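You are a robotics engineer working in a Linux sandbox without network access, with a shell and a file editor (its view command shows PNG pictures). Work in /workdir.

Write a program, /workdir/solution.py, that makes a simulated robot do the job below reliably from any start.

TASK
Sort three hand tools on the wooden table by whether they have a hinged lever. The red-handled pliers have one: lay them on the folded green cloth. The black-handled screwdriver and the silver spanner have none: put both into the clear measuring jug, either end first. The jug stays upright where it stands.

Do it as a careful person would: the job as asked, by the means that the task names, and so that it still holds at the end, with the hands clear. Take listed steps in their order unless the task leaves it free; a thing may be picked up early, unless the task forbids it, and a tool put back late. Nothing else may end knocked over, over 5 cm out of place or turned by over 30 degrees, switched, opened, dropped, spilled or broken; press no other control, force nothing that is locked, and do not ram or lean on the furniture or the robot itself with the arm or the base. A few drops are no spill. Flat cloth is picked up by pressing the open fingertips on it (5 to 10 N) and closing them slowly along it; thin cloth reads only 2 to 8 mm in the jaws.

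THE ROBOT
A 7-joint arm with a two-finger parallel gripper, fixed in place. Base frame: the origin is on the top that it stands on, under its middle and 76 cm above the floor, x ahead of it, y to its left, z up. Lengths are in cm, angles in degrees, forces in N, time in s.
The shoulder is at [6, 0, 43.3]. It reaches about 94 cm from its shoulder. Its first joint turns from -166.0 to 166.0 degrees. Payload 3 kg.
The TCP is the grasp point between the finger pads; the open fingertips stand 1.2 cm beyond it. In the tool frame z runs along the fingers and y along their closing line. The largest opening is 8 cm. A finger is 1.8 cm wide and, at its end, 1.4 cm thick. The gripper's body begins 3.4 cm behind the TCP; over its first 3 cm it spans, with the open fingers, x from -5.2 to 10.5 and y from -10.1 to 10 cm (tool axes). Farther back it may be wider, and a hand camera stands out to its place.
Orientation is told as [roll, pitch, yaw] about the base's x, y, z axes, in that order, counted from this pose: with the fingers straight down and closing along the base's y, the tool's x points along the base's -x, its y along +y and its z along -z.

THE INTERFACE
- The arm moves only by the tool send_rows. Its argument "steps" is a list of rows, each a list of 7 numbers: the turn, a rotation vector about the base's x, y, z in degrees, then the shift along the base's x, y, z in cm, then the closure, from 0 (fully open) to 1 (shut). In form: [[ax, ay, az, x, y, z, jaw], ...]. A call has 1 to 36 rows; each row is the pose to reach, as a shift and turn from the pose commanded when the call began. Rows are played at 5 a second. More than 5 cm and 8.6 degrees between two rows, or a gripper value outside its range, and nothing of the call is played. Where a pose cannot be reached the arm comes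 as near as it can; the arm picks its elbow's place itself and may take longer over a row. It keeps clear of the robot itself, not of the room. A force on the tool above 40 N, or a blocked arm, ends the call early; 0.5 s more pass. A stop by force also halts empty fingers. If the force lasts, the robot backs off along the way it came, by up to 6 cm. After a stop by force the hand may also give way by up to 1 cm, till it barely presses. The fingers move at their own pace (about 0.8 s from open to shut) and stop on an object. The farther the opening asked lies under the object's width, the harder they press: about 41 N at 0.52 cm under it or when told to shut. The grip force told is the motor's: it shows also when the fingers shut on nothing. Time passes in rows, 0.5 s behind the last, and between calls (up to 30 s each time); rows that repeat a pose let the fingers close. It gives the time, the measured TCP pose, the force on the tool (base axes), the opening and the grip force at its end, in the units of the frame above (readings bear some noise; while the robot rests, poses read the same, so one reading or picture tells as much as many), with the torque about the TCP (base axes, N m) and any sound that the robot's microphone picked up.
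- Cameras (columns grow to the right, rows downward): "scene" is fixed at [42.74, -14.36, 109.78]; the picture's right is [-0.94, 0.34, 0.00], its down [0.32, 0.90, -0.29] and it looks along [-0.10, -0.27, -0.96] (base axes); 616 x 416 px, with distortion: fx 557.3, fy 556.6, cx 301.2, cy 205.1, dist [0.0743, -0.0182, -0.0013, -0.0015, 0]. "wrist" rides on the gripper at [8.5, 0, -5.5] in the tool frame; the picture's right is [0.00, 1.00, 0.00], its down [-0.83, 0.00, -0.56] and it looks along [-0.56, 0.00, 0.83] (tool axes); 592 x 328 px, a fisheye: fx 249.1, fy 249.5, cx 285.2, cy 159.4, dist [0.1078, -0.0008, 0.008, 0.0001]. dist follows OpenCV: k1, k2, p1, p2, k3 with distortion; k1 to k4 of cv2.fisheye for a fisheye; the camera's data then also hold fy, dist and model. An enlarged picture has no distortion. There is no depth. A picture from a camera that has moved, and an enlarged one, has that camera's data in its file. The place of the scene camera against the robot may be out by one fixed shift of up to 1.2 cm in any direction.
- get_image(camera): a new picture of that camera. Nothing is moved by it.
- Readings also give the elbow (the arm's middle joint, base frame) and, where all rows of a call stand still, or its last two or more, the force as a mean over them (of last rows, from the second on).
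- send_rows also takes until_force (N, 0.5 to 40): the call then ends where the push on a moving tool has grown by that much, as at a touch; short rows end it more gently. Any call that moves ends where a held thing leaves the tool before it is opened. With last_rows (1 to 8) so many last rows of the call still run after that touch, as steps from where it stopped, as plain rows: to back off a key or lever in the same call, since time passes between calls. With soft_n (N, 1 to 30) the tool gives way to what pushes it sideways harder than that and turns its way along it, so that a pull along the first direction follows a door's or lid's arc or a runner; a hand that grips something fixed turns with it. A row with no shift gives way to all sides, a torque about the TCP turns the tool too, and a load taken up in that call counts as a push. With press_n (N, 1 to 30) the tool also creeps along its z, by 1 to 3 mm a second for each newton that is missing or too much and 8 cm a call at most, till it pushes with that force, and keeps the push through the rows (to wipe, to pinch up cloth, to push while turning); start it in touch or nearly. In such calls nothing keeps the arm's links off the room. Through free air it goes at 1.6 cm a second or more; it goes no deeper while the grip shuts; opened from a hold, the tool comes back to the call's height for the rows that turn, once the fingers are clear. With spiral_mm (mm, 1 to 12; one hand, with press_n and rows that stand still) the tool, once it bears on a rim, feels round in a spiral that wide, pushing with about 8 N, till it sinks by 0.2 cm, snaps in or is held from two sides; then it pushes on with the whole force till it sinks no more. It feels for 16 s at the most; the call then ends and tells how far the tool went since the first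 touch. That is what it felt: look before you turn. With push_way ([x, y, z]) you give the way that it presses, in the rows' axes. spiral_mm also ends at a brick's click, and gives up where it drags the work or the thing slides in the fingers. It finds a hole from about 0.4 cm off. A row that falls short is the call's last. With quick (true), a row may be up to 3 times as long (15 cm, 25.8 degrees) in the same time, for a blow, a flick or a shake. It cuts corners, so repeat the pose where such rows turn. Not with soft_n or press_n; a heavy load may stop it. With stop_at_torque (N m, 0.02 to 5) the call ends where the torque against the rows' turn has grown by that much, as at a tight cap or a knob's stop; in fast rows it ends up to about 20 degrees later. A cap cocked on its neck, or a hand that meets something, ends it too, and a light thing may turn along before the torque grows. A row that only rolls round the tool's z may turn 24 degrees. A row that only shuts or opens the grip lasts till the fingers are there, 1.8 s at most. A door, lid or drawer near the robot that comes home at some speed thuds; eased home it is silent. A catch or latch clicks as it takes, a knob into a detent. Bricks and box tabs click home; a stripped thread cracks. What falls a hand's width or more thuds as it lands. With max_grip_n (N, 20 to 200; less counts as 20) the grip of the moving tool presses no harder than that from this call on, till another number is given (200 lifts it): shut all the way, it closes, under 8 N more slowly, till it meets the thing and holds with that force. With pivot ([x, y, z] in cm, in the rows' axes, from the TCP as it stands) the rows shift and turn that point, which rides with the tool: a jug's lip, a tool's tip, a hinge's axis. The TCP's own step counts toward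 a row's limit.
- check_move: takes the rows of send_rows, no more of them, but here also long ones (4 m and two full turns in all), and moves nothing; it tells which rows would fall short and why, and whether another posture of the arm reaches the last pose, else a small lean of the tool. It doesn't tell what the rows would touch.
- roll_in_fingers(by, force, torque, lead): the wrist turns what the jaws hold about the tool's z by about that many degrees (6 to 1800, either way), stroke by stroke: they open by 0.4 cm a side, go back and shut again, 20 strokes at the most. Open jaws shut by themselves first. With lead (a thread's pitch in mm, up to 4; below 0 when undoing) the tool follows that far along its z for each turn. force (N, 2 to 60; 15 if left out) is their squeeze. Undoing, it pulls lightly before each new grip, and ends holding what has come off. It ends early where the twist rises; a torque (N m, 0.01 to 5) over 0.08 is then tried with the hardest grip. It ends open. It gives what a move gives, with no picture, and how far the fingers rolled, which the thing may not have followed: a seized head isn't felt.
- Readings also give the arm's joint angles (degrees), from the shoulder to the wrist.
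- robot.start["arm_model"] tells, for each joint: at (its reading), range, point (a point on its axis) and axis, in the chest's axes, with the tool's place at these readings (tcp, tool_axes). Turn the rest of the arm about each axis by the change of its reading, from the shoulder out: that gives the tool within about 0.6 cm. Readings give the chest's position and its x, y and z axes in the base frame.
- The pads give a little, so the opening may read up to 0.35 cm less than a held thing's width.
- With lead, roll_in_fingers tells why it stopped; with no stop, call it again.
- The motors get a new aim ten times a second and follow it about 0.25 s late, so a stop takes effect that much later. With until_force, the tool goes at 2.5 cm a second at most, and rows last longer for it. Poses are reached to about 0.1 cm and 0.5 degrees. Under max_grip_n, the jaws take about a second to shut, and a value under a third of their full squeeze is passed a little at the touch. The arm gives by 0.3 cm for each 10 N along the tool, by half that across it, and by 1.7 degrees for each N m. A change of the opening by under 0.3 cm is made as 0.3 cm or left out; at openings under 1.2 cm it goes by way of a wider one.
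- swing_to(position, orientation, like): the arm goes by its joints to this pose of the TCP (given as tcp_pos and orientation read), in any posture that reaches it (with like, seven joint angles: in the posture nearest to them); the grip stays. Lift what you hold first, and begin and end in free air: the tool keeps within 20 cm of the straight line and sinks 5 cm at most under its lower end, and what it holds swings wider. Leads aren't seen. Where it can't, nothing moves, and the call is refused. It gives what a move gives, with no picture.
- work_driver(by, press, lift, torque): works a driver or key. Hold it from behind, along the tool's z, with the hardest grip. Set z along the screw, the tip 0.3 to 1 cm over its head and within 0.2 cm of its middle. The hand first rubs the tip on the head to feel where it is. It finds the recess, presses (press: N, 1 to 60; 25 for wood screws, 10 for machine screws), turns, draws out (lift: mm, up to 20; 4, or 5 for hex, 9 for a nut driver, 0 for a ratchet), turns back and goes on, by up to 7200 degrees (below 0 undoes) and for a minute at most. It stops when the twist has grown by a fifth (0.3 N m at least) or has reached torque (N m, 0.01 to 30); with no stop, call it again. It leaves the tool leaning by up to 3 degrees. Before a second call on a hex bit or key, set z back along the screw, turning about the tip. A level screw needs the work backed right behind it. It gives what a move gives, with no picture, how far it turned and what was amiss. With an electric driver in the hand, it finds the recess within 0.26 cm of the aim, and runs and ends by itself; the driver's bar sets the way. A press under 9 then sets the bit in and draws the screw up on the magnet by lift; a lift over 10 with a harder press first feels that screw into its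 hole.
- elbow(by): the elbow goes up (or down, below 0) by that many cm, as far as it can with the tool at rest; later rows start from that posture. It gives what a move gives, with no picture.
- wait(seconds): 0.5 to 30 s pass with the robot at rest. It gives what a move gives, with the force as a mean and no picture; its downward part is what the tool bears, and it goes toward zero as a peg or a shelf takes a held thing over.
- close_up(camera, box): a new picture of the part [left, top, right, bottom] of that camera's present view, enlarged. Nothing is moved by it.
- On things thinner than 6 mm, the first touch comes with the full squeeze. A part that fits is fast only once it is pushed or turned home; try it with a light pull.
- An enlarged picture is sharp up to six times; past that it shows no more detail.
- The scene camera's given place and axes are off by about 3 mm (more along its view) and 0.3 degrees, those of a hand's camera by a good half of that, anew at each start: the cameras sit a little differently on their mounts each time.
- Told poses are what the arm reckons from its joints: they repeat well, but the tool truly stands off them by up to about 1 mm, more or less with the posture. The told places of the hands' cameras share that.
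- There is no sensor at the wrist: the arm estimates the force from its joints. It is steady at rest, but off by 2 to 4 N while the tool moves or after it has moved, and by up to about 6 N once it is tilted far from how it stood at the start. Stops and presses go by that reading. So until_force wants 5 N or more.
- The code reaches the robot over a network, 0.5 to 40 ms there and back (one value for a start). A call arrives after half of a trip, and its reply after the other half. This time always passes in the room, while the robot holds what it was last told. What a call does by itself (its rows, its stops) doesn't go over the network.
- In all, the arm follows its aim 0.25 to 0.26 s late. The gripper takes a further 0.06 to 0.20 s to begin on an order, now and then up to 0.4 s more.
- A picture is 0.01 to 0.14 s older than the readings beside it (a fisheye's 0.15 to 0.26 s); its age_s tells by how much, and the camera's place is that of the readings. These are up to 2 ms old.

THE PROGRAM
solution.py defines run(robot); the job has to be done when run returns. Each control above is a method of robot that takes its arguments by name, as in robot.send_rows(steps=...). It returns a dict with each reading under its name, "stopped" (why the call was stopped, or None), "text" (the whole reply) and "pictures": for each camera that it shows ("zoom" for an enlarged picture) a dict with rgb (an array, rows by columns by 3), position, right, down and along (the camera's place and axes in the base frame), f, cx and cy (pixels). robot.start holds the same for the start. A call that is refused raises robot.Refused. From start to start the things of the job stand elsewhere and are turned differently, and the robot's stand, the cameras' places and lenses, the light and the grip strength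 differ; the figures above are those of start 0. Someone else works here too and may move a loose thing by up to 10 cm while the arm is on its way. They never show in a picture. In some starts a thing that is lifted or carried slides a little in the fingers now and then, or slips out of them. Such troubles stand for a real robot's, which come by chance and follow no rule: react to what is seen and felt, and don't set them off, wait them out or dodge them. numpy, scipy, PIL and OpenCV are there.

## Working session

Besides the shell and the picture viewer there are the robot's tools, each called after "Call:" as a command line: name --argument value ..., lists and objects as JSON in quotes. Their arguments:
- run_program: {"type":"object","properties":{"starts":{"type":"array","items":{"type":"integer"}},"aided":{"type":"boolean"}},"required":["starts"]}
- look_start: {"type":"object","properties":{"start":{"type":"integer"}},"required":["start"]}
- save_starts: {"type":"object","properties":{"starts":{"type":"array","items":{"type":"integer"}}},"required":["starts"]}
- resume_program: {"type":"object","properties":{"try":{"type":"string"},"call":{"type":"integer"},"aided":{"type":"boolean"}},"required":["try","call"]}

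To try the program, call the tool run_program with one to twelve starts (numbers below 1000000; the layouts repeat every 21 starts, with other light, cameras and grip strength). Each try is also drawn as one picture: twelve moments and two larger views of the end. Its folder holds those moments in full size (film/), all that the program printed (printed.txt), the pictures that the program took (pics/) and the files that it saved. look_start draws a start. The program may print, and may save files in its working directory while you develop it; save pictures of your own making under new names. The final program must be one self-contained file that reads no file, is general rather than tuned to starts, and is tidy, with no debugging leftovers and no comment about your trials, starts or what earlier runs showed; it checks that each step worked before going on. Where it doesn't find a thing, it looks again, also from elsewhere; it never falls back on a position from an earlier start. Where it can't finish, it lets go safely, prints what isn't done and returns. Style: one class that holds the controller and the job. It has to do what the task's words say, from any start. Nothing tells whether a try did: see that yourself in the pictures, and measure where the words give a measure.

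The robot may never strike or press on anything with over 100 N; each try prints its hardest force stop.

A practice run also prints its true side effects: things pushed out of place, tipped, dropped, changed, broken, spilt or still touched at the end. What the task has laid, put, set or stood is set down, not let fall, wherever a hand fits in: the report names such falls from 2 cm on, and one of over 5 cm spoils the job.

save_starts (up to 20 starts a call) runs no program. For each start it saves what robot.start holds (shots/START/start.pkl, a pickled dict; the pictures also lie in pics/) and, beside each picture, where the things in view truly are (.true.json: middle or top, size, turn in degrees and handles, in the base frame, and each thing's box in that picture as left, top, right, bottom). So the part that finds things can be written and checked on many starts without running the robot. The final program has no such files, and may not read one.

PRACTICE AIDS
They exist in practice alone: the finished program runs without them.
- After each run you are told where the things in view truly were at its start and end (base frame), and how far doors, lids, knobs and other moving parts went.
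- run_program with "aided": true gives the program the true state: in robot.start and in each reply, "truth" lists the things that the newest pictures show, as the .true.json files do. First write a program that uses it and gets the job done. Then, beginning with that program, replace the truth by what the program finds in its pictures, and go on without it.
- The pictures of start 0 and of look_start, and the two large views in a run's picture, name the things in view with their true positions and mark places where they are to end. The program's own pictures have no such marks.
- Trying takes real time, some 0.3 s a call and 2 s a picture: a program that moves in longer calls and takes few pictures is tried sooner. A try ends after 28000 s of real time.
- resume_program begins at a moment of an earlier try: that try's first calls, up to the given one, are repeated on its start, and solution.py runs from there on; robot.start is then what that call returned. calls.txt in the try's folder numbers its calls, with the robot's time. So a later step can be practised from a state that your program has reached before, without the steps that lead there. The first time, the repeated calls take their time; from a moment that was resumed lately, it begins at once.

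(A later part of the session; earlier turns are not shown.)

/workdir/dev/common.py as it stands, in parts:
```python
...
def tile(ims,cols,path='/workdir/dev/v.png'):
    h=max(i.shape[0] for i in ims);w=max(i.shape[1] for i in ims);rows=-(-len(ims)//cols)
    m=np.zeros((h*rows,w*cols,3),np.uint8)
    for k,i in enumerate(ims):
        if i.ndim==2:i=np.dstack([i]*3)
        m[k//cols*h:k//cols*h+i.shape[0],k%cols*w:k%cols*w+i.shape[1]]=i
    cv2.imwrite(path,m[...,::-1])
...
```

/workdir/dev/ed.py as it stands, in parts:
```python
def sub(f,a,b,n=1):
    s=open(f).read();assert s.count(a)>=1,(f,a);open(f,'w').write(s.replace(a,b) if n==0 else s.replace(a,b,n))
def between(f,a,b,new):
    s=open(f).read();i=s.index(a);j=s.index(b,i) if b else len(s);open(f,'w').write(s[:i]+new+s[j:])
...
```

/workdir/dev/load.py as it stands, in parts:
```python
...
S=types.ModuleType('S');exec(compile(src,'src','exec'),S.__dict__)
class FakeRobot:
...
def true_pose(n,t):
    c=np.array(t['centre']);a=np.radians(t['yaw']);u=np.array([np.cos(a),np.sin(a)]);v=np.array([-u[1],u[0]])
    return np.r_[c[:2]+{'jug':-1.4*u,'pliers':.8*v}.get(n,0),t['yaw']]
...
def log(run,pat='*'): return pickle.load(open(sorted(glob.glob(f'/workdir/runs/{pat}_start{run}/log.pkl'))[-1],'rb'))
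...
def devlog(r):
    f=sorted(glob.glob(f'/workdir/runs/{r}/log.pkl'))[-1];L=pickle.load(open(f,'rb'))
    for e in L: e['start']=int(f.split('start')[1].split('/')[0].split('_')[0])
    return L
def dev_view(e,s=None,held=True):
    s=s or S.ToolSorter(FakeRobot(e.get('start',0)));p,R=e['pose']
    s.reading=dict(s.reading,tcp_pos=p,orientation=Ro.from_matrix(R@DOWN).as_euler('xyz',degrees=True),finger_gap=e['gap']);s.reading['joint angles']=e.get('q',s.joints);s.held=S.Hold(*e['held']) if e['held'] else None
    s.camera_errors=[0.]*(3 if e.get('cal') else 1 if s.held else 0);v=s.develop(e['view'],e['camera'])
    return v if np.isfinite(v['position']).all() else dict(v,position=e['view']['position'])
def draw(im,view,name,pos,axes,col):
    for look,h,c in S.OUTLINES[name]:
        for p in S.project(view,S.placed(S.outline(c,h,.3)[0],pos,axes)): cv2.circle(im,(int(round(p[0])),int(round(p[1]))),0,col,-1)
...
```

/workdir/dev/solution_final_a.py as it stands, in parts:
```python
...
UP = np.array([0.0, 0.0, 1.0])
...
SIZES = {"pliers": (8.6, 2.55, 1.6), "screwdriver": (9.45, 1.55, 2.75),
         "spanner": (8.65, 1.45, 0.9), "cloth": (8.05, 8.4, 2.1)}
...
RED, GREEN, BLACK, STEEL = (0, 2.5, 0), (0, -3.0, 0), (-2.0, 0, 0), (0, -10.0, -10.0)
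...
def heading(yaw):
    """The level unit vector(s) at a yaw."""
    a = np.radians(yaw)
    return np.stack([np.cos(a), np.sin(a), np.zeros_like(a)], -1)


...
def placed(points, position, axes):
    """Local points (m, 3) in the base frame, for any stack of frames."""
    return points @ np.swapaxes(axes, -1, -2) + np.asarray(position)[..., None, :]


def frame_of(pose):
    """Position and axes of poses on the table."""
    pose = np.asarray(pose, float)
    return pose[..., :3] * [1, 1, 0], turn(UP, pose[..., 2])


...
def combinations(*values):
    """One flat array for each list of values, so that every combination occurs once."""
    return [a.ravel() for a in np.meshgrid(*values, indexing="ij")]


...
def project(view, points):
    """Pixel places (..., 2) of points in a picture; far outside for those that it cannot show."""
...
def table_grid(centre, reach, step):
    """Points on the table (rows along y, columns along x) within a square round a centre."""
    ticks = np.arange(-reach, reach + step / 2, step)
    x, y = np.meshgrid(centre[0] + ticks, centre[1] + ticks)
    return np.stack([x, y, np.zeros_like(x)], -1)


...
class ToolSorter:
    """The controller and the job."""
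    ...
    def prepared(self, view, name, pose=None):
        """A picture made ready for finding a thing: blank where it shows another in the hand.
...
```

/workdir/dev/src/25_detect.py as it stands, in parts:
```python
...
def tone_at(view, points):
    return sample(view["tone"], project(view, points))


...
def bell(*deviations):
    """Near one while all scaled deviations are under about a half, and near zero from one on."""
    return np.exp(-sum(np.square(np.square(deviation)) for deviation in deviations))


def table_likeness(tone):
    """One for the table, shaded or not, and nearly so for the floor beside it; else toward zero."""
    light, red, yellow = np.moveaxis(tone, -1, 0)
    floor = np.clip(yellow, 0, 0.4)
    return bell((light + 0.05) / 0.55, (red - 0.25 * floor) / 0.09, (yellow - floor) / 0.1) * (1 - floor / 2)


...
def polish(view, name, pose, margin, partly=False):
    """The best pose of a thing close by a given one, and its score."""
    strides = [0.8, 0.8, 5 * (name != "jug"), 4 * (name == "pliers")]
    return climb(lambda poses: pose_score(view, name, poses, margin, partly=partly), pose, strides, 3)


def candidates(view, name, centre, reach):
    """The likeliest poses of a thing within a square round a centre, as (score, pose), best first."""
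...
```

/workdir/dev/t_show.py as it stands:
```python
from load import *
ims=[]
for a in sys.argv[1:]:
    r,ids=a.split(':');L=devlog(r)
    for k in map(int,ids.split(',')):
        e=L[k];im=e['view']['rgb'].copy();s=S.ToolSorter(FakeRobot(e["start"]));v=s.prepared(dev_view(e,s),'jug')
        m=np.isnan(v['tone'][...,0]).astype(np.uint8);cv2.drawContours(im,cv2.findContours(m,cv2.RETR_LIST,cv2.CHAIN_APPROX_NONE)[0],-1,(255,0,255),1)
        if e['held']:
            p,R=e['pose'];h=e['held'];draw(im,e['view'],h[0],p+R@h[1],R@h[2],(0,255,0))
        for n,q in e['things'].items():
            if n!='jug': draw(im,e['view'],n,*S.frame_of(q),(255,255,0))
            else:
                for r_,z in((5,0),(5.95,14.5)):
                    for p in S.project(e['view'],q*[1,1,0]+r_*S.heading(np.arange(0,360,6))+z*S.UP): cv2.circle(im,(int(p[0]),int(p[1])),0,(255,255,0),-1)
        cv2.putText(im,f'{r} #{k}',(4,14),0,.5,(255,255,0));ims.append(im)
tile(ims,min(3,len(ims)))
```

```bash
cd /workdir/dev && python3 t_show.py 037_start223:0,1,5 && ls -t /tmp/*.png | head -1; sed -n 1,255p src/25_detect.py
```

```text
/tmp/m.png


def outline(corners, height, spacing):
    """Points along a half outline and its mirror image, with their outward normals."""
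    corners = np.array(corners, float)
    marks = np.concatenate([[0], np.cumsum(np.linalg.norm(np.diff(corners, axis=0), axis=1))])
    count = int(np.ceil(marks[-1] / spacing))
    places = (np.arange(count) + 0.5) / count * marks[-1]
    points = np.stack([np.interp(places, marks, corners[:, 0]), np.interp(places, marks, corners[:, 1]),
                       np.full(count, height)], -1)
    normals = unit(np.diff(corners, axis=0))[np.searchsorted(marks, places) - 1] @ [[0, 1, 0], [-1, 0, 0]]
    return np.vstack([points, points * [1, -1, 1]]), np.vstack([normals, normals * [1, -1, 1]])


def tone_at(view, points):
    return sample(view["tone"], project(view, points))


def shown_mean(values, leniency=0.75):
    """The mean along the last axis; what is not shown counts a little against it."""
    shown = np.isfinite(values)
    return np.nansum(values, -1) / (leniency * shown.sum(-1) + (1 - leniency) * shown.shape[-1])


def bell(*deviations):
    """Near one while all scaled deviations are under about a half, and near zero from one on."""
    return np.exp(-sum(np.square(np.square(deviation)) for deviation in deviations))


def table_likeness(tone):
    """One for the table, shaded or not, and nearly so for the floor beside it; else toward zero."""
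    light, red, yellow = np.moveaxis(tone, -1, 0)
    floor = np.clip(yellow, 0, 0.4)
    return bell((light + 0.05) / 0.55, (red - 0.25 * floor) / 0.09, (yellow - floor) / 0.1) * (1 - floor / 2)


def match(view, name, positions, axes, margin, spacing, partly=False, spreads=0.0):
    """How well a thing's outline shows in a picture, up to 1, for a stack of frames.

    With `partly`, what is hidden or out of view hardly counts against it.
    """
    parts = []
    for look, height, corners in OUTLINES[name]:
        points, normals = outline(corners, height, spacing)
        depth = np.minimum(margin, np.minimum(np.abs(points[:, 1:2]) + normals[:, :1] ** 2, 0.6))
        points = spread_out(points, spreads)
        inside = tone_at(view, placed(points - depth * normals, positions, axes))
        outside = tone_at(view, placed(points + margin * normals, positions, axes))
        light, red, yellow = np.moveaxis(inside, -1, 0)
        contrast = (inside - outside) @ np.float32(look)
        if look == STEEL:
            contrast = (contrast + 1.5 * np.abs(light - outside[..., 0])) * bell(np.minimum(light, 0) / 0.7)
        edges = np.tanh(contrast)
        if look in (STEEL, BLACK):
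            edges *= bell((red + 0.06) / 0.18, (yellow + 0.08) / 0.2)
        if name in ("spanner", "screwdriver"):
            edges *= table_likeness(outside)
        parts.append(edges)
    if partly:
        whole = shown_mean(np.concatenate(parts, -1), 0.92)
        scores = [np.where(np.isfinite(edges).mean(-1) > 0.4, shown_mean(edges, 0.92), whole) for edges in parts]
        return (whole + np.min(scores, 0)) / 2
    scores = [shown_mean(edges) for edges in parts]
    score = (np.mean(scores, 0) + np.min(scores, 0)) / 2
    if name == "spanner":
        # Cables and rails look alike, but go on past its ends.
        beyond = np.stack(combinations([-11.5, -10.5, -9.6, 9.6, 10.5, 11.5], [-0.7, 0, 0.7], [0.0]), -1)
        bare = np.nan_to_num(table_likeness(tone_at(view, placed(beyond, positions, axes))), nan=0.8)
        score *= 0.4 + 0.6 * np.minimum(bare[..., :9].mean(-1), bare[..., 9:].mean(-1))
    if name == "screwdriver":
        # So do black belts.
        beyond = np.stack(combinations([-12.3, -10.5, 10.5, 12.3], [-1.4, -0.5, 0.5, 1.4], [1.4]), -1)
        light = np.nan_to_num(tone_at(view, placed(beyond, positions, axes))[..., 0])
        dark = np.clip(-light / 0.8, 0, 1).reshape(score.shape + (2, 2, 4)).max(-1).min(-1)
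        score *= 1 - 0.4 * dark.mean(-1) ** 2
    return score


def jug_match(view, centres, margin, count, partly):
    """How well the silhouette of the jug, a little darker than what lies behind it, shows."""
    camera = view["position"]
    normals = heading(np.arange(count) * 360 / count)
    feet = centres[:, None] + JUG_FOOT * normals
    rims = centres[:, None] + JUG_RIM * normals + JUG_HEIGHT * UP
    rims = camera + (rims - camera) * camera[2] / (camera[2] - JUG_HEIGHT)
    points = np.where(((rims - feet) * normals).sum(-1, keepdims=True) > 0, rims, feet)
    # The straight sides between the foot's arc and the rim's.
    jumps = np.roll(points, -1, 1) - points
    sides = np.argsort(np.linalg.norm(jumps, axis=-1), 1)[:, -2:].repeat(count // 12, 1)
    rows = np.arange(len(centres))[:, None]
    parts = np.tile((np.arange(count // 12) + 0.5) / (count // 12), 2)[:, None]
    points = np.concatenate([points, points[rows, sides] + parts * jumps[rows, sides]], 1)
    normals = np.concatenate([np.broadcast_to(normals, feet.shape), np.cross(unit(jumps[rows, sides]), UP)], 1)
    steps = tone_at(view, points - margin * normals) - tone_at(view, points + margin * normals)
    darker = np.tanh(-steps[..., 0] / 0.1) * np.exp(-(steps[..., 0] / 0.6) ** 2 - (steps[..., 1:] ** 2).sum(-1) / 0.04)
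    return shown_mean(darker, 0.92 if partly else 0.75)


def pose_score(view, name, poses, margin, spacing=0.8, partly=False):
    """How well a thing shows at poses to which the pliers' spread is added as a fourth number."""
    positions, axes = frame_of(poses)
    if name == "jug":
        return jug_match(view, positions, margin, 12 * int(4 / spacing), partly)
    return match(view, name, positions, axes, margin, spacing, partly, np.abs(poses[:, 3]))


def climb(score, start, strides, rounds):
    """A local maximum of a function of stacked vectors, by ever finer grids round the best."""
    best = np.array(start, float)
    offsets = np.stack(combinations(*[[0, -1, -0.5, 0.5, 1] if s else [0] for s in strides]), -1) * strides
    for done in range(rounds):
        grid = best + offsets * 0.55 ** done
        values = score(grid)
        best = grid[values.argmax()]
    return best, values.max()


def polish(view, name, pose, margin, partly=False):
    """The best pose of a thing close by a given one, and its score."""
    strides = [0.8, 0.8, 5 * (name != "jug"), 4 * (name == "pliers")]
    return climb(lambda poses: pose_score(view, name, poses, margin, partly=partly), pose, strides, 3)


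def candidates(view, name, centre, reach):
    """The likeliest poses of a thing within a square round a centre, as (score, pose), best first."""
    step = {"jug": 1.0, "cloth": 1.0}.get(name, 0.4)
    ground = table_grid(centre, reach, step)
    if name == "jug":
        poses = ground[np.isfinite(sample(view["colour"], project(view, ground))[..., 0])] @ np.eye(3, 4)
    else:
        look, height, _ = OUTLINES[name][0]
        tone = cv2.GaussianBlur(np.nan_to_num(tone_at(view, ground + height * UP)), (0, 0), 0.7)
        feature = tone @ look
        size = 25 if name == "cloth" else 13
        peaks = cv2.morphologyEx(feature, cv2.MORPH_TOPHAT, np.ones((size, size))) > 0.45
        if name in ("spanner", "screwdriver"):
            peaks &= cv2.blur(table_likeness(tone), (19, 19)) > 0.3
        if name == "spanner":
            peaks &= (ndimage.rank_filter(feature, -4, 3) <= feature) & (tone[..., 0] > -0.7)
        else:
            peaks &= np.indices(peaks.shape).sum(0) % 2 == 0
        yaws, spreads = combinations(np.arange(0, 180, 10) if name == "cloth" else np.arange(0, 360, 6),
                                     [0, 11, 22] if name == "pliers" else [0])
        anchors = placed(spread_out(np.array([ANCHORS[name]]), spreads), np.zeros(3), turn(UP, yaws))[:, 0]
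        poses = ground[peaks][:, None] @ np.eye(3, 4) + np.column_stack([-anchors[:, :2], yaws, spreads])
        poses = poses.reshape(-1, 4)
    if not len(poses):
        return []
    for spacing, keep in ((2.0, 600), (0.8, 100)):
        scores = np.concatenate([pose_score(view, name, part, 0.8, spacing)
                                 for part in np.array_split(poses, len(poses) // 5000 + 1)])
        poses = poses[np.argsort(-scores)[:keep]]
    found = []
    while len(poses) and len(found) < 4:
        pose, score = polish(view, name, poses[0], 0.6)
        found.append((score, pose))
        poses = poses[(np.linalg.norm((poses - pose)[:, :2], axis=1) > 3)
                      | (np.abs(wrap((poses - pose)[:, 2])) > 90) & (name in TOOLS)][1:]
    return sorted(found, key=lambda entry: -entry[0])


def handle_yaw(views, pose):
    """The direction of the jug's handle, a darker and greyer bar by the rim; None if in doubt."""
    yaws = np.arange(0, 360, 4)
    frames = frame_of(pose * [1, 1, 0] + yaws[:, None] * UP)
    inside = np.stack(combinations(np.arange(6.8, 9.4, 0.5), [-0.55, 0.55], [13.0]), -1)
    outside = np.vstack([inside * [1, 3.1, 1], [[10.9, -0.5, 13], [10.9, 0.5, 13]] * 2])
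    inside = np.vstack([inside, inside[-2:], inside[-2:]])
    steps = np.array([tone_at(view, placed(inside, *frames)) - tone_at(view, placed(outside, *frames))
                      for view in views])
    edges = np.tanh(steps @ [-8, -15, -15]) * bell(steps[..., 0] / 0.4, *np.moveaxis(steps[..., 1:] / 0.15, -1, 0))
    scores = shown_mean(edges).mean(0)
    best = yaws[scores.argmax()]
    rival = scores[np.abs(wrap(yaws - best)) > 25].max()
    return best if scores.max() > max(0.35, 1.4 * rival) else None


def standing_tool(views, name, jug):
    """How well a tool shows that stands in the jug, and where its top is, counted from the jug's foot.

    Steel mirrors the table there, so the screwdriver is told by its black handle and the spanner by
    the fine bright and dark marks on its upper end.
    """
    length, _, height = SIZES[name]
    yaws, insets, backs, asides = combinations(np.arange(0, 360, 5), np.arange(0, 5, 0.7),
                                               np.arange(-1, 4.6, 0.7), np.arange(-3, 3.1, 1.0))
    feet = asides[:, None] * heading(yaws + 90) - backs[:, None] * heading(yaws) + JUG_FLOOR * UP
    up = unit((JUG_RIM - 0.3 - height / 2 - insets[:, None]) * heading(yaws) + JUG_HEIGHT * UP - feet)
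    spines = feet[:, None] + np.linspace(0, 2 * length - 1, 10)[:, None] * up[:, None]
    scores = []
    for view in views:
        hidden = np.isnan(view["tone"][..., 0])
        light = np.exp(np.nan_to_num(view["tone"][..., 0]))
        size = int(1.6 * view["f"] / np.linalg.norm(view["position"] - jug * [1, 1, 0] - JUG_HEIGHT * UP)) | 1
        disc = cv2.getStructuringElement(cv2.MORPH_ELLIPSE, (size, size))
        if name == "spanner":
            marks = cv2.morphologyEx(light, cv2.MORPH_CLOSE, disc) - cv2.morphologyEx(light, cv2.MORPH_OPEN, disc)
        else:
            marks = np.clip(2 - 3 * light, 0, 1)
        marks = np.where(hidden, np.nan, cv2.blur(marks, (size, size)))
        telling = spines[:, -1:] if name == "spanner" else spines[:, 5:]
        scores.append(sample(marks, project(view, telling + jug * [1, 1, 0])).mean(1))
    # What lies on the table behind the rim does not show at one place of it in all views.
    scores = np.nan_to_num(np.fmin.reduce(scores)) * (1 - 0.08 * insets)
    offsets = np.hypot(backs, asides)
    best = np.where(offsets < JUG_FOOT - 0.3, scores - 0.005 * offsets, -1).argmax()
    return scores[best], spines[best, -1]


def fit_edges(view, name, pose):
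    """A tool's pose fitted closely to the edges that show, and how clearly they then do."""
    parts = [outline(corners, height, 0.3) for _, height, corners in OUTLINES[name]]
    if name == "spanner":
        parts.append(outline(heading(np.arange(0, 181, 20))[:, :2] * 0.68 + RING[:2], 0.9, 0.2))
    points, normals = map(np.vstack, zip(*parts))
    points = spread_out(points, abs(pose[3]))
    pixel = np.linalg.norm(placed(points, *frame_of(pose)) - view["position"], axis=1, keepdims=True) / view["f"]
    # The few edges across the tool count nearly as much as the many along it.
    weights = normals[:, :2] ** 2 / np.sum(normals[:, :2] ** 2, 0) @ [0.6, 1]

    def strength(poses, margin):
        frames, reach = frame_of(poses), normals * np.maximum(margin, 1.3 * pixel)
        steps = tone_at(view, placed(points - reach, *frames)) - tone_at(view, placed(points + reach, *frames))
        edges = np.nan_to_num(np.tanh(np.linalg.norm(steps * [3, 8, 8], axis=-1)), nan=0.3) @ weights
        if name == "spanner":
            hole = tone_at(view, placed(RING + 0.45 * heading(np.arange(0, 360, 45)), *frames))[..., 0]
            edges += 0.4 * np.nan_to_num(np.tanh(-2.5 * hole)).mean(-1)
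        return edges

    for margin, stride in ((0.3, 0.6), (0.15, 0.24), (0.0, 0.09)):
        pose = climb(lambda poses: strength(poses, margin), pose, stride * np.array([1, 1, 5, 0]), 2)[0]
    return pose, strength(pose[None], 0.15)[0]


def sharpen(view, name, pose):
    """A thing's pose on the table made exact."""
    if name in ("jug", "cloth"):
        return climb(lambda poses: pose_score(view, name, poses, 0.4, 0.4, partly=True), pose,
                     [0.4, 0.4, 2 * (name == "cloth"), 0], 3)[0]
    # The spanner's two ends look much alike, and its shank says little about its place along it.
    whole = np.isfinite(tone_at(view, placed(tool_points(name), *frame_of(pose)))).all()
    changes = itertools.product((0, -1.2, 1.2), (0, 180)) if name == "spanner" and whole else [(0, 0)]
    starts = [pose + [*along * heading(pose[2])[:2], yaw, 0] for along, yaw in changes]
    return max((fit_edges(view, name, start) for start in starts), key=lambda fit: fit[1])[0]


def is_near(pose, other, distance, angle=np.inf):
    return (other is not None and np.linalg.norm(pose[:2] - other[:2]) < distance
            and abs(wrap(pose[2] - other[2])) < angle)


def tool_parts(name):
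    """Points on each convex part of a tool."""
    return [np.vstack([outline(corners, height, 0.5)[0] for height in (0, SIZES[name][2])])
            for _, _, corners in OUTLINES[name]]
```

```bash
cd /workdir/dev && grep -n "def tile" -A8 common.py; ls -t *.png /tmp/*.png 2>/dev/null | head -3
```

```text
37:def tile(ims,cols,path='/workdir/dev/v.png'):
38-    h=max(i.shape[0] for i in ims);w=max(i.shape[1] for i in ims);rows=-(-len(ims)//cols)
39-    m=np.zeros((h*rows,w*cols,3),np.uint8)
40-    for k,i in enumerate(ims):
41-        if i.ndim==2:i=np.dstack([i]*3)
42-        m[k//cols*h:k//cols*h+i.shape[0],k%cols*w:k%cols*w+i.shape[1]]=i
43-    cv2.imwrite(path,m[...,::-1])
44-def pic(e): return list(e['pictures'].values())[0]
v.png
/tmp/m.png
v2.png
```

View /workdir/dev/v.png

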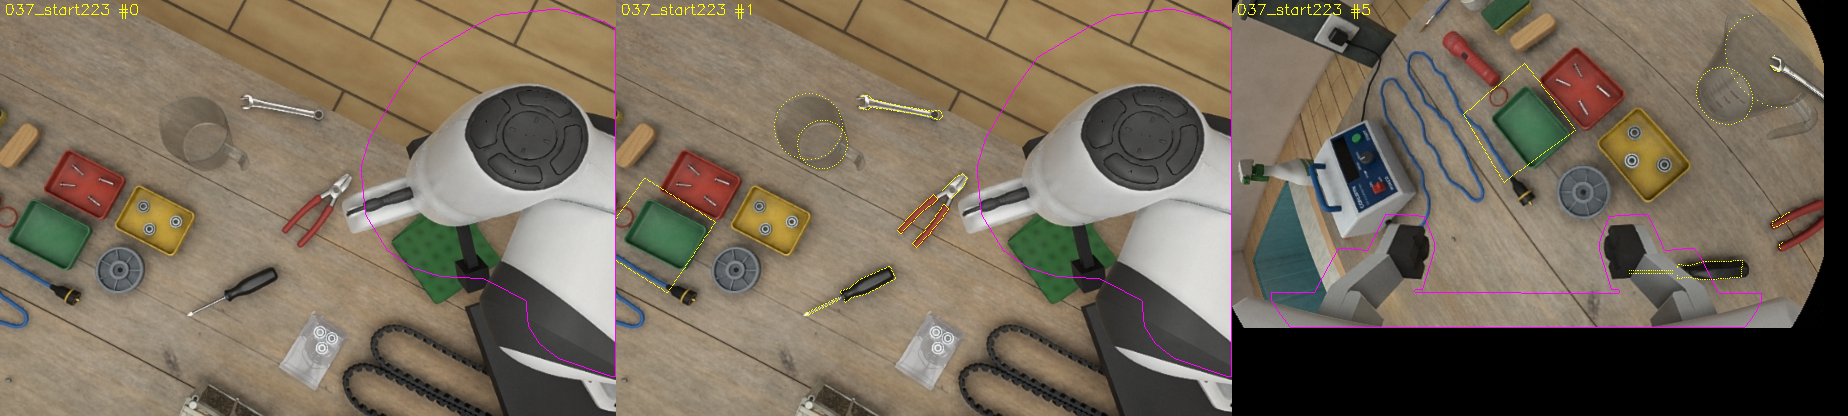

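```bash
cd /workdir/dev && nproc && ls ../runs/*/log.pkl | wc -l && du -sh ../runs | cut -f1 && sed -n 110,218p src/10_head.py | grep -n "^def " && sed -n 1,100p src/20_vision.py | grep -n "^def " && grep -n "def table_grid" -A6 src/*.py && grep -n "def tool_points" -A8 src/*.py
```

```text
2
77
5.2G
1:def unit(v):
6:def heading(yaw):
12:def bearing(v):
16:def wrap(angle, period=360.0):
20:def turn(axis, angle):
26:def aim(yaw, tilt):
31:def yaw_and_swing(axes):
38:def placed(points, position, axes):
43:def frame_of(pose):
49:def spread_out(points, spreads):
55:def combinations(*values):
60:def box_skin(low, high, spacing):
66:def box_distance(points, low, high):
72:def tool_points(name):
77:def hand_boxes(opening):
85:def hand_points(opening, spacing=2.0):
89:def project(view, points):
3:def sample(image, pixels):
11:def silhouette(view, bodies):
22:def camera_error(view, position, axes, gap):
32:def table_grid(centre, reach, step):
39:def along_rays(view, ground, height):
44:def surface_heights(views, ground, step):
75:def table_tone(tones, guess, spreads):
87:def wooden(tone):
src/20_vision.py:32:def table_grid(centre, reach, step):
src/20_vision.py-33-    """Points on the table (rows along y, columns along x) within a square round a centre."""
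src/20_vision.py-34-    ticks = np.arange(-reach, reach + step / 2, step)
src/20_vision.py-35-    x, y = np.meshgrid(centre[0] + ticks, centre[1] + ticks)
src/20_vision.py-36-    return np.stack([x, y, np.zeros_like(x)], -1)
src/20_vision.py-37-
src/20_vision.py-38-
src/10_head.py:181:def tool_points(name):
src/10_head.py-182-    length, width, height = SIZES[name]
src/10_head.py-183-    return box_skin((-length, -width, 0), (length, width, height), 2.0)
src/10_head.py-184-
src/10_head.py-185-
src/10_head.py-186-def hand_boxes(opening):
src/10_head.py-187-    boxes = list(HAND_BOXES)
src/10_head.py-188-    for (x0, y0, z0), (x1, y1, z1) in FINGER_BOXES:
src/10_head.py-189-        boxes.append(((x0, y0 + opening / 2, z0), (x1, y1 + opening / 2, z1)))
```

```bash
cd /workdir/dev && cat > t_cloth.py <<'E'
from load import *
import warnings;warnings.simplefilter('ignore')
from multiprocessing import Pool
cv2.setNumThreads(1)
NAME=sys.argv[1]
def one(f):
    r=f.split('/')[-2];out=[]
    try: L=devlog(r)
    except Exception as e: return []
    s=S.ToolSorter(FakeRobot(L[0]['start']));TR=None
    sc=0
    for i,e in enumerate(L):
        if 'q' not in e or 'stack' not in e: return []
        if e['camera']=='scene':
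            sc+=1
            if sc>1 and sc%4: continue
        elif 'stereo_pictures' in e['stack']: continue
        T=e['T'].get(NAME)
        if T is None or 'yaw' not in T:
            later=[x['T'][NAME] for x in L[i:]+L[:i][::-1] if NAME in x['T'] and 'yaw' in x['T'][NAME]]
            if not later: continue
            T=later[0]
        t=true_pose(NAME,T)
        s.things=dict(e['things']);v=s.prepared(dev_view(e,s),NAME)
        c=S.candidates(v,NAME,t if e['camera']=='wrist' else s.middle,70 if e['camera']=='scene' or NAME=='cloth' else 45)
        tr=[a for a,p in c if np.linalg.norm(p[:2]-t[:2])<2.5];fa=[(a,p) for a,p in c if np.linalg.norm(p[:2]-t[:2])>13]
        vis=np.isfinite(S.tone_at(v,S.placed(S.table_grid((0,0),8 if NAME=='cloth' else 6,1.).reshape(-1,3)+1.5*S.UP,*S.frame_of(t)))[...,0]).mean()
        near=S.polish(v,NAME,np.r_[t,0],.5,partly=True)[1]
        fn=S.polish(v,NAME,fa[0][1],.5,partly=True)[1] if fa else 0
        out.append((r,i,e['camera'],e['held'][0] if e['held'] else '',e['stack'][-2:],vis,max(tr,default=0),near,fa[0][0] if fa else 0,fn,fa[0][1] if fa else None,np.linalg.norm(e['view']['position']-t*[1,1,0])))
    return out
if __name__=='__main__':
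    fs=sorted(glob.glob('/workdir/runs/*/log.pkl'))[-int(sys.argv[3]):]
    with Pool(4) as p: R=sum(p.map(one,fs,1),[])
    pickle.dump(R,open(sys.argv[2],'wb'));print(len(R))
E
time timeout 570 python3 t_cloth.py cloth /tmp/cloth_old.pkl 70
```

```text
2141
real	1m50.677s
user	3m29.195s
sys	0m9.790s
```

```bash
cd /workdir/dev && cat > t_sum.py <<'E'
import pickle,sys,numpy as np
np.set_printoptions(suppress=True,precision=2,linewidth=200)
for f in sys.argv[1:]:
    R=pickle.load(open(f,'rb'));print(f)
    q=[0,1,5,25,50,95,100]
    for cam in('scene','wrist'):
        X=[r for r in R if r[2]==cam]
        full=[r for r in X if r[5]>.97 and (cam=='scene' or r[11]<58 and not r[3])]
        print(' ',cam,len(X),'true,full',len(full),np.percentile([r[6] for r in full],q),' false',np.percentile([r[8] for r in X],[50,90,99,100]),'false near',np.percentile([r[9] for r in X],[50,90,99,100]))
        print('    low true',[(r[0],r[1],round(float(r[6]),2)) for r in sorted(full,key=lambda r:r[6])[:4]])
        print('    high false',[(r[0],r[1],round(float(r[8]),2)) for r in sorted(X,key=lambda r:-r[8])[:4]])
    H=[r for r in R if r[2]=='wrist' and 'still_there' in r[4] and (r[3]=='pliers')==('cloth' in f)]
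    print('  held near',len(H),np.percentile([r[7] for r in H],q))
E
python3 t_sum.py /tmp/cloth_old.pkl; sed -n 22,31p src/20_vision.py >/dev/null; grep -n "def wooden" -A14 src/20_vision.py
```

```text
/tmp/cloth_old.pkl
  scene 315 true,full 156 [0.61 0.62 0.66 0.78 0.81 0.85 0.86]  false [0.47 0.52 0.56 0.6 ] false near [0.47 0.58 0.64 0.67]
    low true [('031_start204', 27, 0.61), ('031_start204', 52, 0.62), ('025_start36', 0, 0.62), ('031_start204', 9, 0.63)]
    high false [('025_start1', 34, 0.6), ('025_start1', 24, 0.6), ('025_start1', 50, 0.6), ('031_start202', 25, 0.56)]
  wrist 1826 true,full 201 [0.   0.54 0.61 0.71 0.77 0.82 0.87]  false [0.34 0.47 0.56 0.64] false near [0.33 0.5  0.61 0.76]
    low true [('031_start200', 28, 0.0), ('029_start112', 41, 0.32), ('021_start15', 21, 0.54), ('029_start112', 54, 0.54)]
    high false [('031_start207', 23, 0.64), ('025_start18', 23, 0.63), ('019_start9', 29, 0.62), ('024_start10', 69, 0.62)]
  held near 50 [0.   0.   0.   0.58 0.65 0.76 0.8 ]
87:def wooden(tone):
88-    """Where a picture shows the smooth table or the yellower floor."""
89-    shown = np.isfinite(tone[..., 0])
90-    change = np.nan_to_num(tone)
91-    light, red, yellow = np.moveaxis(cv2.GaussianBlur(change, (0, 0), 0.8), -1, 0)
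92-    white = light - 2 * red - 2 * yellow > 0.4
93-    coloured = ((light < -0.45) | (yellow < -0.09) | (yellow > 0.5)
94-                | (np.abs(red - 0.25 * np.maximum(yellow, 0)) > 0.085))
95-    levels = np.uint8(np.clip(128 + 100 * change[..., 0], 0, 255))
96-    speckled = cv2.blur(np.float32(cv2.absdiff(levels, cv2.medianBlur(levels, 9)) > 7), (11, 11)) > 0.4
97-    other = cv2.morphologyEx(np.uint8(coloured | speckled), cv2.MORPH_OPEN, np.ones((3, 3)))
98-    other = cv2.morphologyEx(other | white, cv2.MORPH_CLOSE, np.ones((9, 9))) > 0
99-    labels, _ = ndimage.label(~other & shown)
100-    return (labels > 0) & (np.bincount(labels.ravel())[labels] > 2500)
```

```bash
cd /workdir/dev && cp -r src src_a && cat ed.py && cat > t_tones.py <<'E'
from load import *
import warnings;warnings.simplefilter('ignore')
np.set_printoptions(suppress=True,precision=2,linewidth=200)
R=pickle.load(open('/tmp/cloth_old.pkl','rb'))
from collections import defaultdict
by=defaultdict(list)
for r in R: by[r[0]].append(r)
TT=[];FF=[];rng=np.random.default_rng(0)
g=np.stack(S.combinations(np.arange(-7,7.1,2),np.arange(-7,7.1,2),[1.8]),-1)
for run in list(by)[::2]:
    L=devlog(run);s=S.ToolSorter(FakeRobot(L[0]['start']))
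    for r in by[run]:
        if not(r[6]>.55 and r[5]>.9 and rng.random()<.3 or r[8]>.5): continue
        e=L[r[1]];s.things=dict(e['things']);v=s.prepared(dev_view(e,s),'cloth')
        if r[6]>.55 and r[5]>.9 and 'cloth' in e['T']:
            t=S.tone_at(v,S.placed(g,*S.frame_of(true_pose('cloth',e['T']['cloth']))));m=np.isfinite(t[:,0]);t=t[m]
            TT.append([*np.median(t,0),(t@S.GREEN>.5).mean(),(t@S.GREEN>.3).mean()])
        if r[8]>.5:
            t=S.tone_at(v,S.placed(g,*S.frame_of(r[10])));m=np.isfinite(t[:,0]);t=t[m]
            FF.append([*np.median(t,0),(t@S.GREEN>.5).mean(),(t@S.GREEN>.3).mean(),t[:,2].min()])
print(len(TT));print(np.percentile(TT,[0,1,5,50,95,100],axis=0));print(len(FF));print(np.percentile(FF,[0,5,50,95,100],axis=0))
E
timeout 500 python3 t_tones.py
```

```text
def sub(f,a,b,n=1):
    s=open(f).read();assert s.count(a)>=1,(f,a);open(f,'w').write(s.replace(a,b) if n==0 else s.replace(a,b,n))
def between(f,a,b,new):
    s=open(f).read();i=s.index(a);j=s.index(b,i) if b else len(s);open(f,'w').write(s[:i]+new+s[j:])
H,V,D,C,P,J=['/workdir/dev/src/'+f for f in('10_head.py','20_vision.py','25_detect.py','30_class.py','40_plan.py','50_job.py')]
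96
[[-0.74 -0.65  0.12  0.48  0.58]
 [-0.7  -0.64  0.17  0.56  0.68]
 [-0.67 -0.64  0.22  0.64  0.7 ]
 [-0.52 -0.57  0.29  0.89  0.91]
 [-0.37 -0.41  0.33  1.    1.  ]
 [-0.16 -0.16  0.34  1.    1.  ]]
93
[[-1.32 -0.73 -0.54  0.54  0.54 -0.79]
 [-0.76 -0.7  -0.51  0.58  0.58 -0.68]
 [-0.39 -0.52  0.04  0.78  0.78 -0.48]
 [-0.16 -0.4   0.16  0.97  1.   -0.03]
 [-0.1  -0.34  0.19  1.    1.   -0.03]]
```

```bash
cd /workdir/dev && python3 - <<'E'
from ed import *
sub(D,'''        if name in ("spanner", "screwdriver"):
            edges *= table_likeness(outside)
        parts.append(edges)
''','''        if name in ("spanner", "screwdriver"):
            edges *= table_likeness(outside)
        if name == "cloth":
            # A green tray is smaller, and what is blue has as little red in it as the cloth.
            edges *= bell(np.minimum(yellow, 0) / 0.25) * np.minimum(1, cloth_fill(view, positions, axes) / 0.75)
        parts.append(edges)
''')
sub(D,'''def match(view, name''','''def cloth_fill(view, positions, axes):
    """The green part of what shows within the cloth's edge, for a stack of frames; red may lie on it."""
    top = table_grid((0, 0), 6.6, 2.2).reshape(-1, 3) + SIZES["cloth"][2] * UP
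    tone = tone_at(view, placed(top, positions, axes))
    green = (tone @ GREEN > 0.5) & (tone[..., 2] > 0)
    return green.sum(-1, keepdims=True) / np.maximum(1, np.sum(tone @ RED < 0.5, -1, keepdims=True))


def match(view, name''')
E
time timeout 570 python3 t_cloth.py cloth /tmp/cloth_new.pkl 70; python3 t_sum.py /tmp/cloth_new.pkl
```

```text
2141
/tmp/cloth_new.pkl
  scene 315 true,full 156 [0.48 0.52 0.63 0.78 0.81 0.85 0.86]  false [0.36 0.52 0.52 0.53] false near [0.34 0.58 0.59 0.64]
    low true [('031_start204', 27, 0.48), ('031_start204', 52, 0.48), ('031_start204', 9, 0.55), ('031_start204', 0, 0.55)]
    high false [('034_start41', 60, 0.53), ('021_start13', 31, 0.53), ('014_start13', 240, 0.53), ('021_start13', 20, 0.52)]
  wrist 1826 true,full 201 [0.49 0.56 0.61 0.71 0.77 0.82 0.87]  false [0.   0.39 0.52 0.63] false near [0.   0.38 0.58 0.75]
    low true [('029_start112', 41, 0.49), ('021_start15', 21, 0.53), ('030_start112', 26, 0.56), ('029_start112', 54, 0.57)]
    high false [('031_start207', 23, 0.63), ('025_start18', 23, 0.63), ('019_start9', 29, 0.62), ('019_start9', 34, 0.62)]
  held near 50 [0.   0.   0.   0.58 0.65 0.76 0.8 ]
real	2m31.291s
user	4m48.532s
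sys	0m11.270s
```

```bash
cd /workdir/dev && cat > t_fv.py <<'E'
from load import *
import warnings;warnings.simplefilter('ignore')
R=pickle.load(open(sys.argv[1],'rb'));NAME=sys.argv[2];ims=[]
def crop(r,pose):
    e=devlog(r[0])[r[1]];im=e['view']['rgb'].copy()
    if NAME=='cloth': draw(im,e['view'],NAME,*S.frame_of(pose),(255,0,255))
    else:
        for r_,z in((5,0),(5.95,14.5)):
            for p in S.project(e['view'],pose[:3]*[1,1,0]+r_*S.heading(np.arange(0,360,6))+z*S.UP): cv2.circle(im,(int(p[0]),int(p[1])),0,(255,0,255),-1)
    c=S.project(e['view'],pose[:3]*[1,1,0]).astype(int);im=np.pad(im,((300,300),(300,300),(0,0)))[c[1]+230:c[1]+370,c[0]+230:c[0]+370]
    im=cv2.resize(im,None,fx=1.6,fy=1.6);cv2.putText(im,f'{r[0]} {r[1]} {r[8]:.2f}',(2,12),0,.4,(255,255,0));return im
for cam in('scene','wrist'):
    seen=set()
    for r in sorted([r for r in R if r[2]==cam],key=lambda r:-r[8]):
        k=(int(r[0].split('start')[1])%21,*(r[10][:2]/8).round())
        if k in seen: continue
        seen.add(k);ims.append(crop(r,r[10]))
        if len(seen)==6: break
tile(ims,6)
E
python3 t_fv.py /tmp/cloth_new.pkl cloth
```

```text
(no output)
```

View /workdir/dev/v.png

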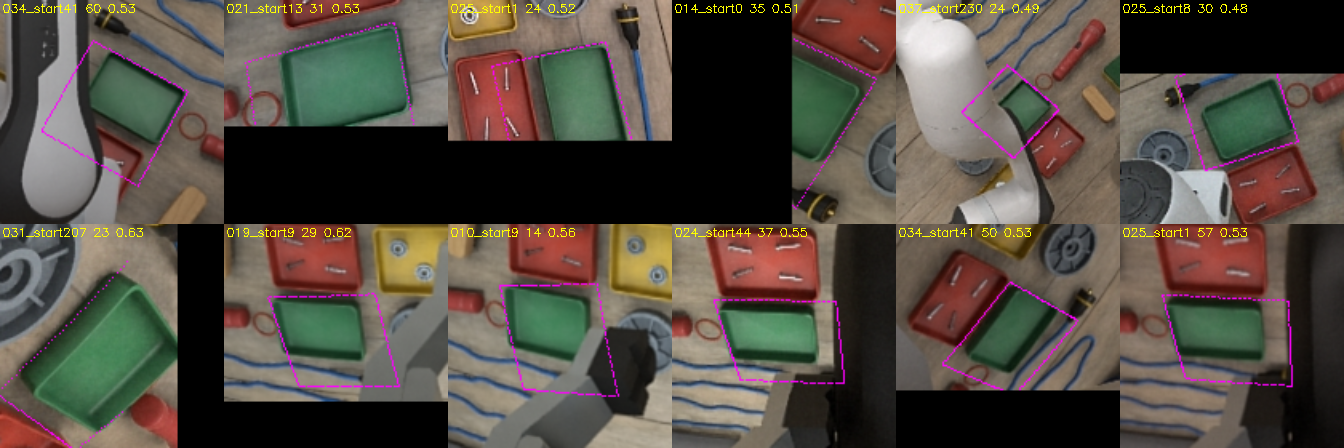

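```bash
cd /workdir/dev && python3 - <<'E'
from ed import *
sub(D,'''bell(np.minimum(yellow, 0) / 0.25) * np.minimum(1, cloth_fill(view, positions, axes) / 0.75)''','''bell(np.minimum(yellow, 0) / 0.25) * np.interp(green_part(view, positions, axes), [0.3, 0.75], [0, 1])''')
between(D,'def cloth_fill','def match(view, name','''def green_part(view, positions, axes):
    """How much of what shows within the cloth's edge is green, black aside, for a stack of frames."""
    top = table_grid((0, 0), 6.6, 2.2).reshape(-1, 3) + SIZES["cloth"][2] * UP
    tone = tone_at(view, placed(top, positions, axes))
    green = (tone @ GREEN > 0.5) & (tone[..., 2] > 0)
    return green.sum(-1, keepdims=True) / np.maximum(1, np.sum(green | (tone @ BLACK < 1.2), -1, keepdims=True))


''')
s=open('t_cloth.py').read()
s=s.replace("np.linalg.norm(e['view']['position']-t*[1,1,0])))","np.linalg.norm(e['view']['position']-t*[1,1,0]),fa and np.isfinite(S.tone_at(v,S.placed(S.table_grid((0,0),9 if NAME=='cloth' else 6,1.).reshape(-1,3)+1.5*S.UP,*S.frame_of(fa[0][1])))[...,0]).mean()>.97 and (e['camera']=='scene' or (lambda d:d[2]/np.linalg.norm(d)>.75 and d[2]>35)(e['view']['position']-fa[0][1][:3]*[1,1,0]))))")
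open('t_cloth.py','w').write(s)
s=open('t_sum.py').read()
s=s.replace("        print('    low true'","        F=[r for r in X if len(r)>12 and r[12]]\n        if F: print('    false, fully shown',len(F),np.percentile([r[8] for r in F],[50,90,99,100]),np.percentile([r[9] for r in F],[50,90,99,100]))\n        print('    low true'")
open('t_sum.py','w').write(s)
E
time timeout 570 python3 t_cloth.py cloth /tmp/cloth_new.pkl 70; python3 t_sum.py /tmp/cloth_new.pkl
python3 - <<'E'
import pickle,numpy as np
A=pickle.load(open('/tmp/cloth_old.pkl','rb'));B=pickle.load(open('/tmp/cloth_new.pkl','rb'))
d=[(round(float(b[7]-a[7]),2),a[0],a[1],a[2],a[3],a[4][-1],round(float(a[7]),2),round(float(a[5]),2)) for a,b in zip(A,B) if a[7]>.42]
print(len(d),sum(x[0]<-.03 for x in d));[print(x) for x in sorted(d)[:14]]
E
```

```text
2141
/tmp/cloth_new.pkl
  scene 315 true,full 156 [0.6  0.61 0.65 0.78 0.81 0.85 0.86]  false [0.3  0.52 0.52 0.53] false near [0.28 0.58 0.64 0.64]
    false, fully shown 114 [0.29 0.35 0.37 0.37] [0.28 0.34 0.36 0.37]
    low true [('029_start108', 43, 0.6), ('029_start108', 34, 0.6), ('031_start204', 27, 0.61), ('031_start204', 52, 0.62)]
    high false [('034_start41', 60, 0.53), ('021_start13', 31, 0.53), ('014_start13', 240, 0.53), ('021_start13', 20, 0.52)]
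  wrist 1826 true,full 201 [0.32 0.56 0.61 0.71 0.77 0.82 0.87]  false [0.   0.35 0.51 0.63] false near [0.   0.35 0.59 0.75]
    false, fully shown 185 [0.33 0.36 0.38 0.38] [0.31 0.35 0.36 0.37]
    low true [('029_start112', 41, 0.32), ('021_start15', 21, 0.54), ('030_start112', 26, 0.56), ('029_start112', 54, 0.57)]
    high false [('031_start207', 23, 0.63), ('025_start18', 23, 0.63), ('019_start9', 29, 0.62), ('019_start9', 34, 0.62)]
  held near 50 [0.   0.   0.   0.58 0.65 0.76 0.8 ]
1353 23
(-0.55, '029_start108', 39, 'wrist', '', 'take', 0.55, 0.0)
(-0.48, '037_start223', 43, 'wrist', 'spanner', 'still_there', 0.48, 0.02)
(-0.47, '025_start32', 38, 'wrist', '', 'take', 0.47, 0.01)
(-0.45, '025_start12', 23, 'wrist', '', 'take', 0.45, 0.01)
(-0.44, '025_start12', 28, 'wrist', '', 'take', 0.44, 0.0)
(-0.43, '025_start12', 37, 'wrist', '', 'find', 0.43, 0.01)
(-0.43, '027_start6', 46, 'wrist', '', 'look_for', 0.43, 0.01)
(-0.42, '014_start0', 29, 'wrist', '', 'find', 0.42, 0.02)
(-0.35, '023_start23', 14, 'wrist', '', 'find', 0.52, 0.02)
(-0.32, '024_start44', 14, 'wrist', '', 'find', 0.44, 0.03)
(-0.31, '019_start9', 44, 'wrist', '', 'take', 0.44, 0.01)
(-0.2, '029_start107', 14, 'wrist', '', 'look_for', 0.7, 0.03)
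(-0.16, '029_start105', 27, 'scene', '', 'moved_things', 0.7, 0.32)
(-0.16, '029_start108', 8, 'wrist', '', 'look_for', 0.57, 0.03)
real	2m36.322s
user	4m58.320s
sys	0m11.390s
```

```bash
cd /workdir/dev && python3 - <<'E'
from ed import *
sub(D,'''            edges *= bell(np.minimum(yellow, 0) / 0.25) * np.interp(green_part(view, positions, axes), [0.3, 0.75], [0, 1])
''','''            edges *= bell(np.minimum(yellow, 0) / 0.25)
            edges *= np.interp(green_part(view, positions, axes), [0.45, 0.78], [0, 1])
''')
E
timeout 280 python3 t_cloth.py cloth /tmp/cloth_new.pkl 70; python3 t_sum.py /tmp/cloth_new.pkl
python3 - <<'E'
import pickle,numpy as np
A=pickle.load(open('/tmp/cloth_old.pkl','rb'));B=pickle.load(open('/tmp/cloth_new.pkl','rb'))
d=[(round(float(b[7]-a[7]),2),a[0],a[1],a[2],a[3],a[4][-1],round(float(a[7]),2),round(float(a[5]),2)) for a,b in zip(A,B) if a[7]>.42 and a[5]>.15]
print(len(d),sum(x[0]<-.03 for x in d));[print(x) for x in sorted(d)[:8]]
E
```

```text
2141
/tmp/cloth_new.pkl
  scene 315 true,full 156 [0.61 0.62 0.67 0.78 0.81 0.85 0.86]  false [0.24 0.52 0.52 0.55] false near [0.22 0.58 0.64 0.66]
    false, fully shown 110 [0.25 0.31 0.33 0.33] [0.23 0.3  0.31 0.32]
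    low true [('031_start204', 27, 0.61), ('031_start204', 52, 0.62), ('025_start36', 0, 0.62), ('031_start204', 9, 0.63)]
    high false [('014_start0', 62, 0.55), ('021_start13', 31, 0.53), ('014_start13', 240, 0.53), ('021_start13', 20, 0.52)]
  wrist 1826 true,full 201 [0.35 0.54 0.61 0.71 0.77 0.82 0.87]  false [0.   0.3  0.51 0.63] false near [0.   0.3  0.59 0.75]
    false, fully shown 178 [0.28 0.31 0.33 0.34] [0.26 0.31 0.32 0.33]
    low true [('029_start112', 41, 0.35), ('031_start200', 28, 0.47), ('021_start15', 21, 0.54), ('030_start112', 26, 0.56)]
    high false [('031_start207', 23, 0.63), ('025_start18', 23, 0.63), ('019_start9', 29, 0.62), ('019_start9', 34, 0.62)]
  held near 50 [0.   0.   0.   0.58 0.65 0.76 0.79]
1198 8
(-0.2, '029_start105', 27, 'scene', '', 'moved_things', 0.7, 0.32)
(-0.15, '023_start16', 42, 'wrist', 'spanner', 'still_there', 0.5, 1.0)
(-0.13, '023_start16', 41, 'wrist', '', 'take', 0.7, 0.16)
(-0.13, '029_start112', 36, 'wrist', 'pliers', 'still_there', 0.51, 0.17)
(-0.05, '029_start118', 38, 'wrist', 'screwdriver', 'still_there', 0.58, 0.18)
(-0.04, '014_start13', 27, 'wrist', 'pliers', 'find', 0.53, 0.19)
(-0.04, '019_start9', 45, 'scene', '', 'scan', 0.56, 0.22)
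(-0.04, '025_start5', 39, 'scene', '', 'moved_things', 0.7, 0.78)
```

```bash
cd /workdir/dev && time timeout 575 python3 t_cloth.py jug /tmp/jug.pkl 45; python3 t_sum.py /tmp/jug.pkl
```

```text
1196
/tmp/jug.pkl
  scene 192 true,full 117 [0.61 0.61 0.67 0.74 0.77 0.82 0.83]  false [0.49 0.54 0.58 0.61] false near [0.52 0.64 0.71 0.72]
    false, fully shown 92 [0.48 0.54 0.58 0.58] [0.47 0.54 0.59 0.6 ]
    low true [('025_start36', 20, 0.61), ('025_start36', 0, 0.61), ('029_start118', 41, 0.62), ('031_start210', 27, 0.65)]
    high false [('025_start17', 0, 0.61), ('031_start202', 0, 0.6), ('031_start205', 0, 0.58), ('034_start41', 74, 0.58)]
  wrist 1004 true,full 257 [0.   0.29 0.54 0.62 0.72 0.82 0.83]  false [0.44 0.54 0.58 0.64] false near [0.52 0.66 0.71 0.74]
    false, fully shown 131 [0.43 0.49 0.53 0.54] [0.43 0.53 0.61 0.62]
    low true [('025_start6', 79, 0.0), ('029_start112', 49, 0.0), ('031_start205', 23, 0.0), ('025_start6', 74, 0.51)]
    high false [('031_start201', 37, 0.64), ('029_start114', 38, 0.62), ('029_start120', 48, 0.61), ('031_start201', 29, 0.61)]
  held near 96 [0.29 0.33 0.41 0.52 0.6  0.73 0.76]
real	1m6.819s
user	2m5.925s
sys	0m6.499s
```

```bash
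cd /workdir/dev && python3 t_fv.py /tmp/jug.pkl jug; python3 - <<'E'
import pickle,numpy as np
R=pickle.load(open('/tmp/jug.pkl','rb'))
print([(r[0].split('start')[1],round(float(r[5]),1),round(float(r[6]),2),round(float(r[8]),2)) for r in R if r[1]==0 and r[6]<r[8]+.15])
W=[r for r in R if r[2]=='wrist' and r[1]==2]
print('first wrist true',np.sort([r[6] for r in W]).round(2))
E
```

```text
[('6', 0.4, 0.0, 0.41), ('112', 0.5, 0.0, 0.54), ('202', 1.0, 0.74, 0.6), ('210', 1.0, 0.66, 0.54)]
first wrist true [0.65 0.67 0.69 0.77 0.78 0.78 0.79 0.79 0.79 0.79 0.8  0.8  0.8  0.8
 0.8  0.81 0.81 0.81 0.81 0.81 0.81 0.81 0.81 0.81 0.81 0.81 0.81 0.81
 0.82 0.82 0.82 0.82 0.83 0.83 0.83 0.83 0.83 0.83 0.83]
```

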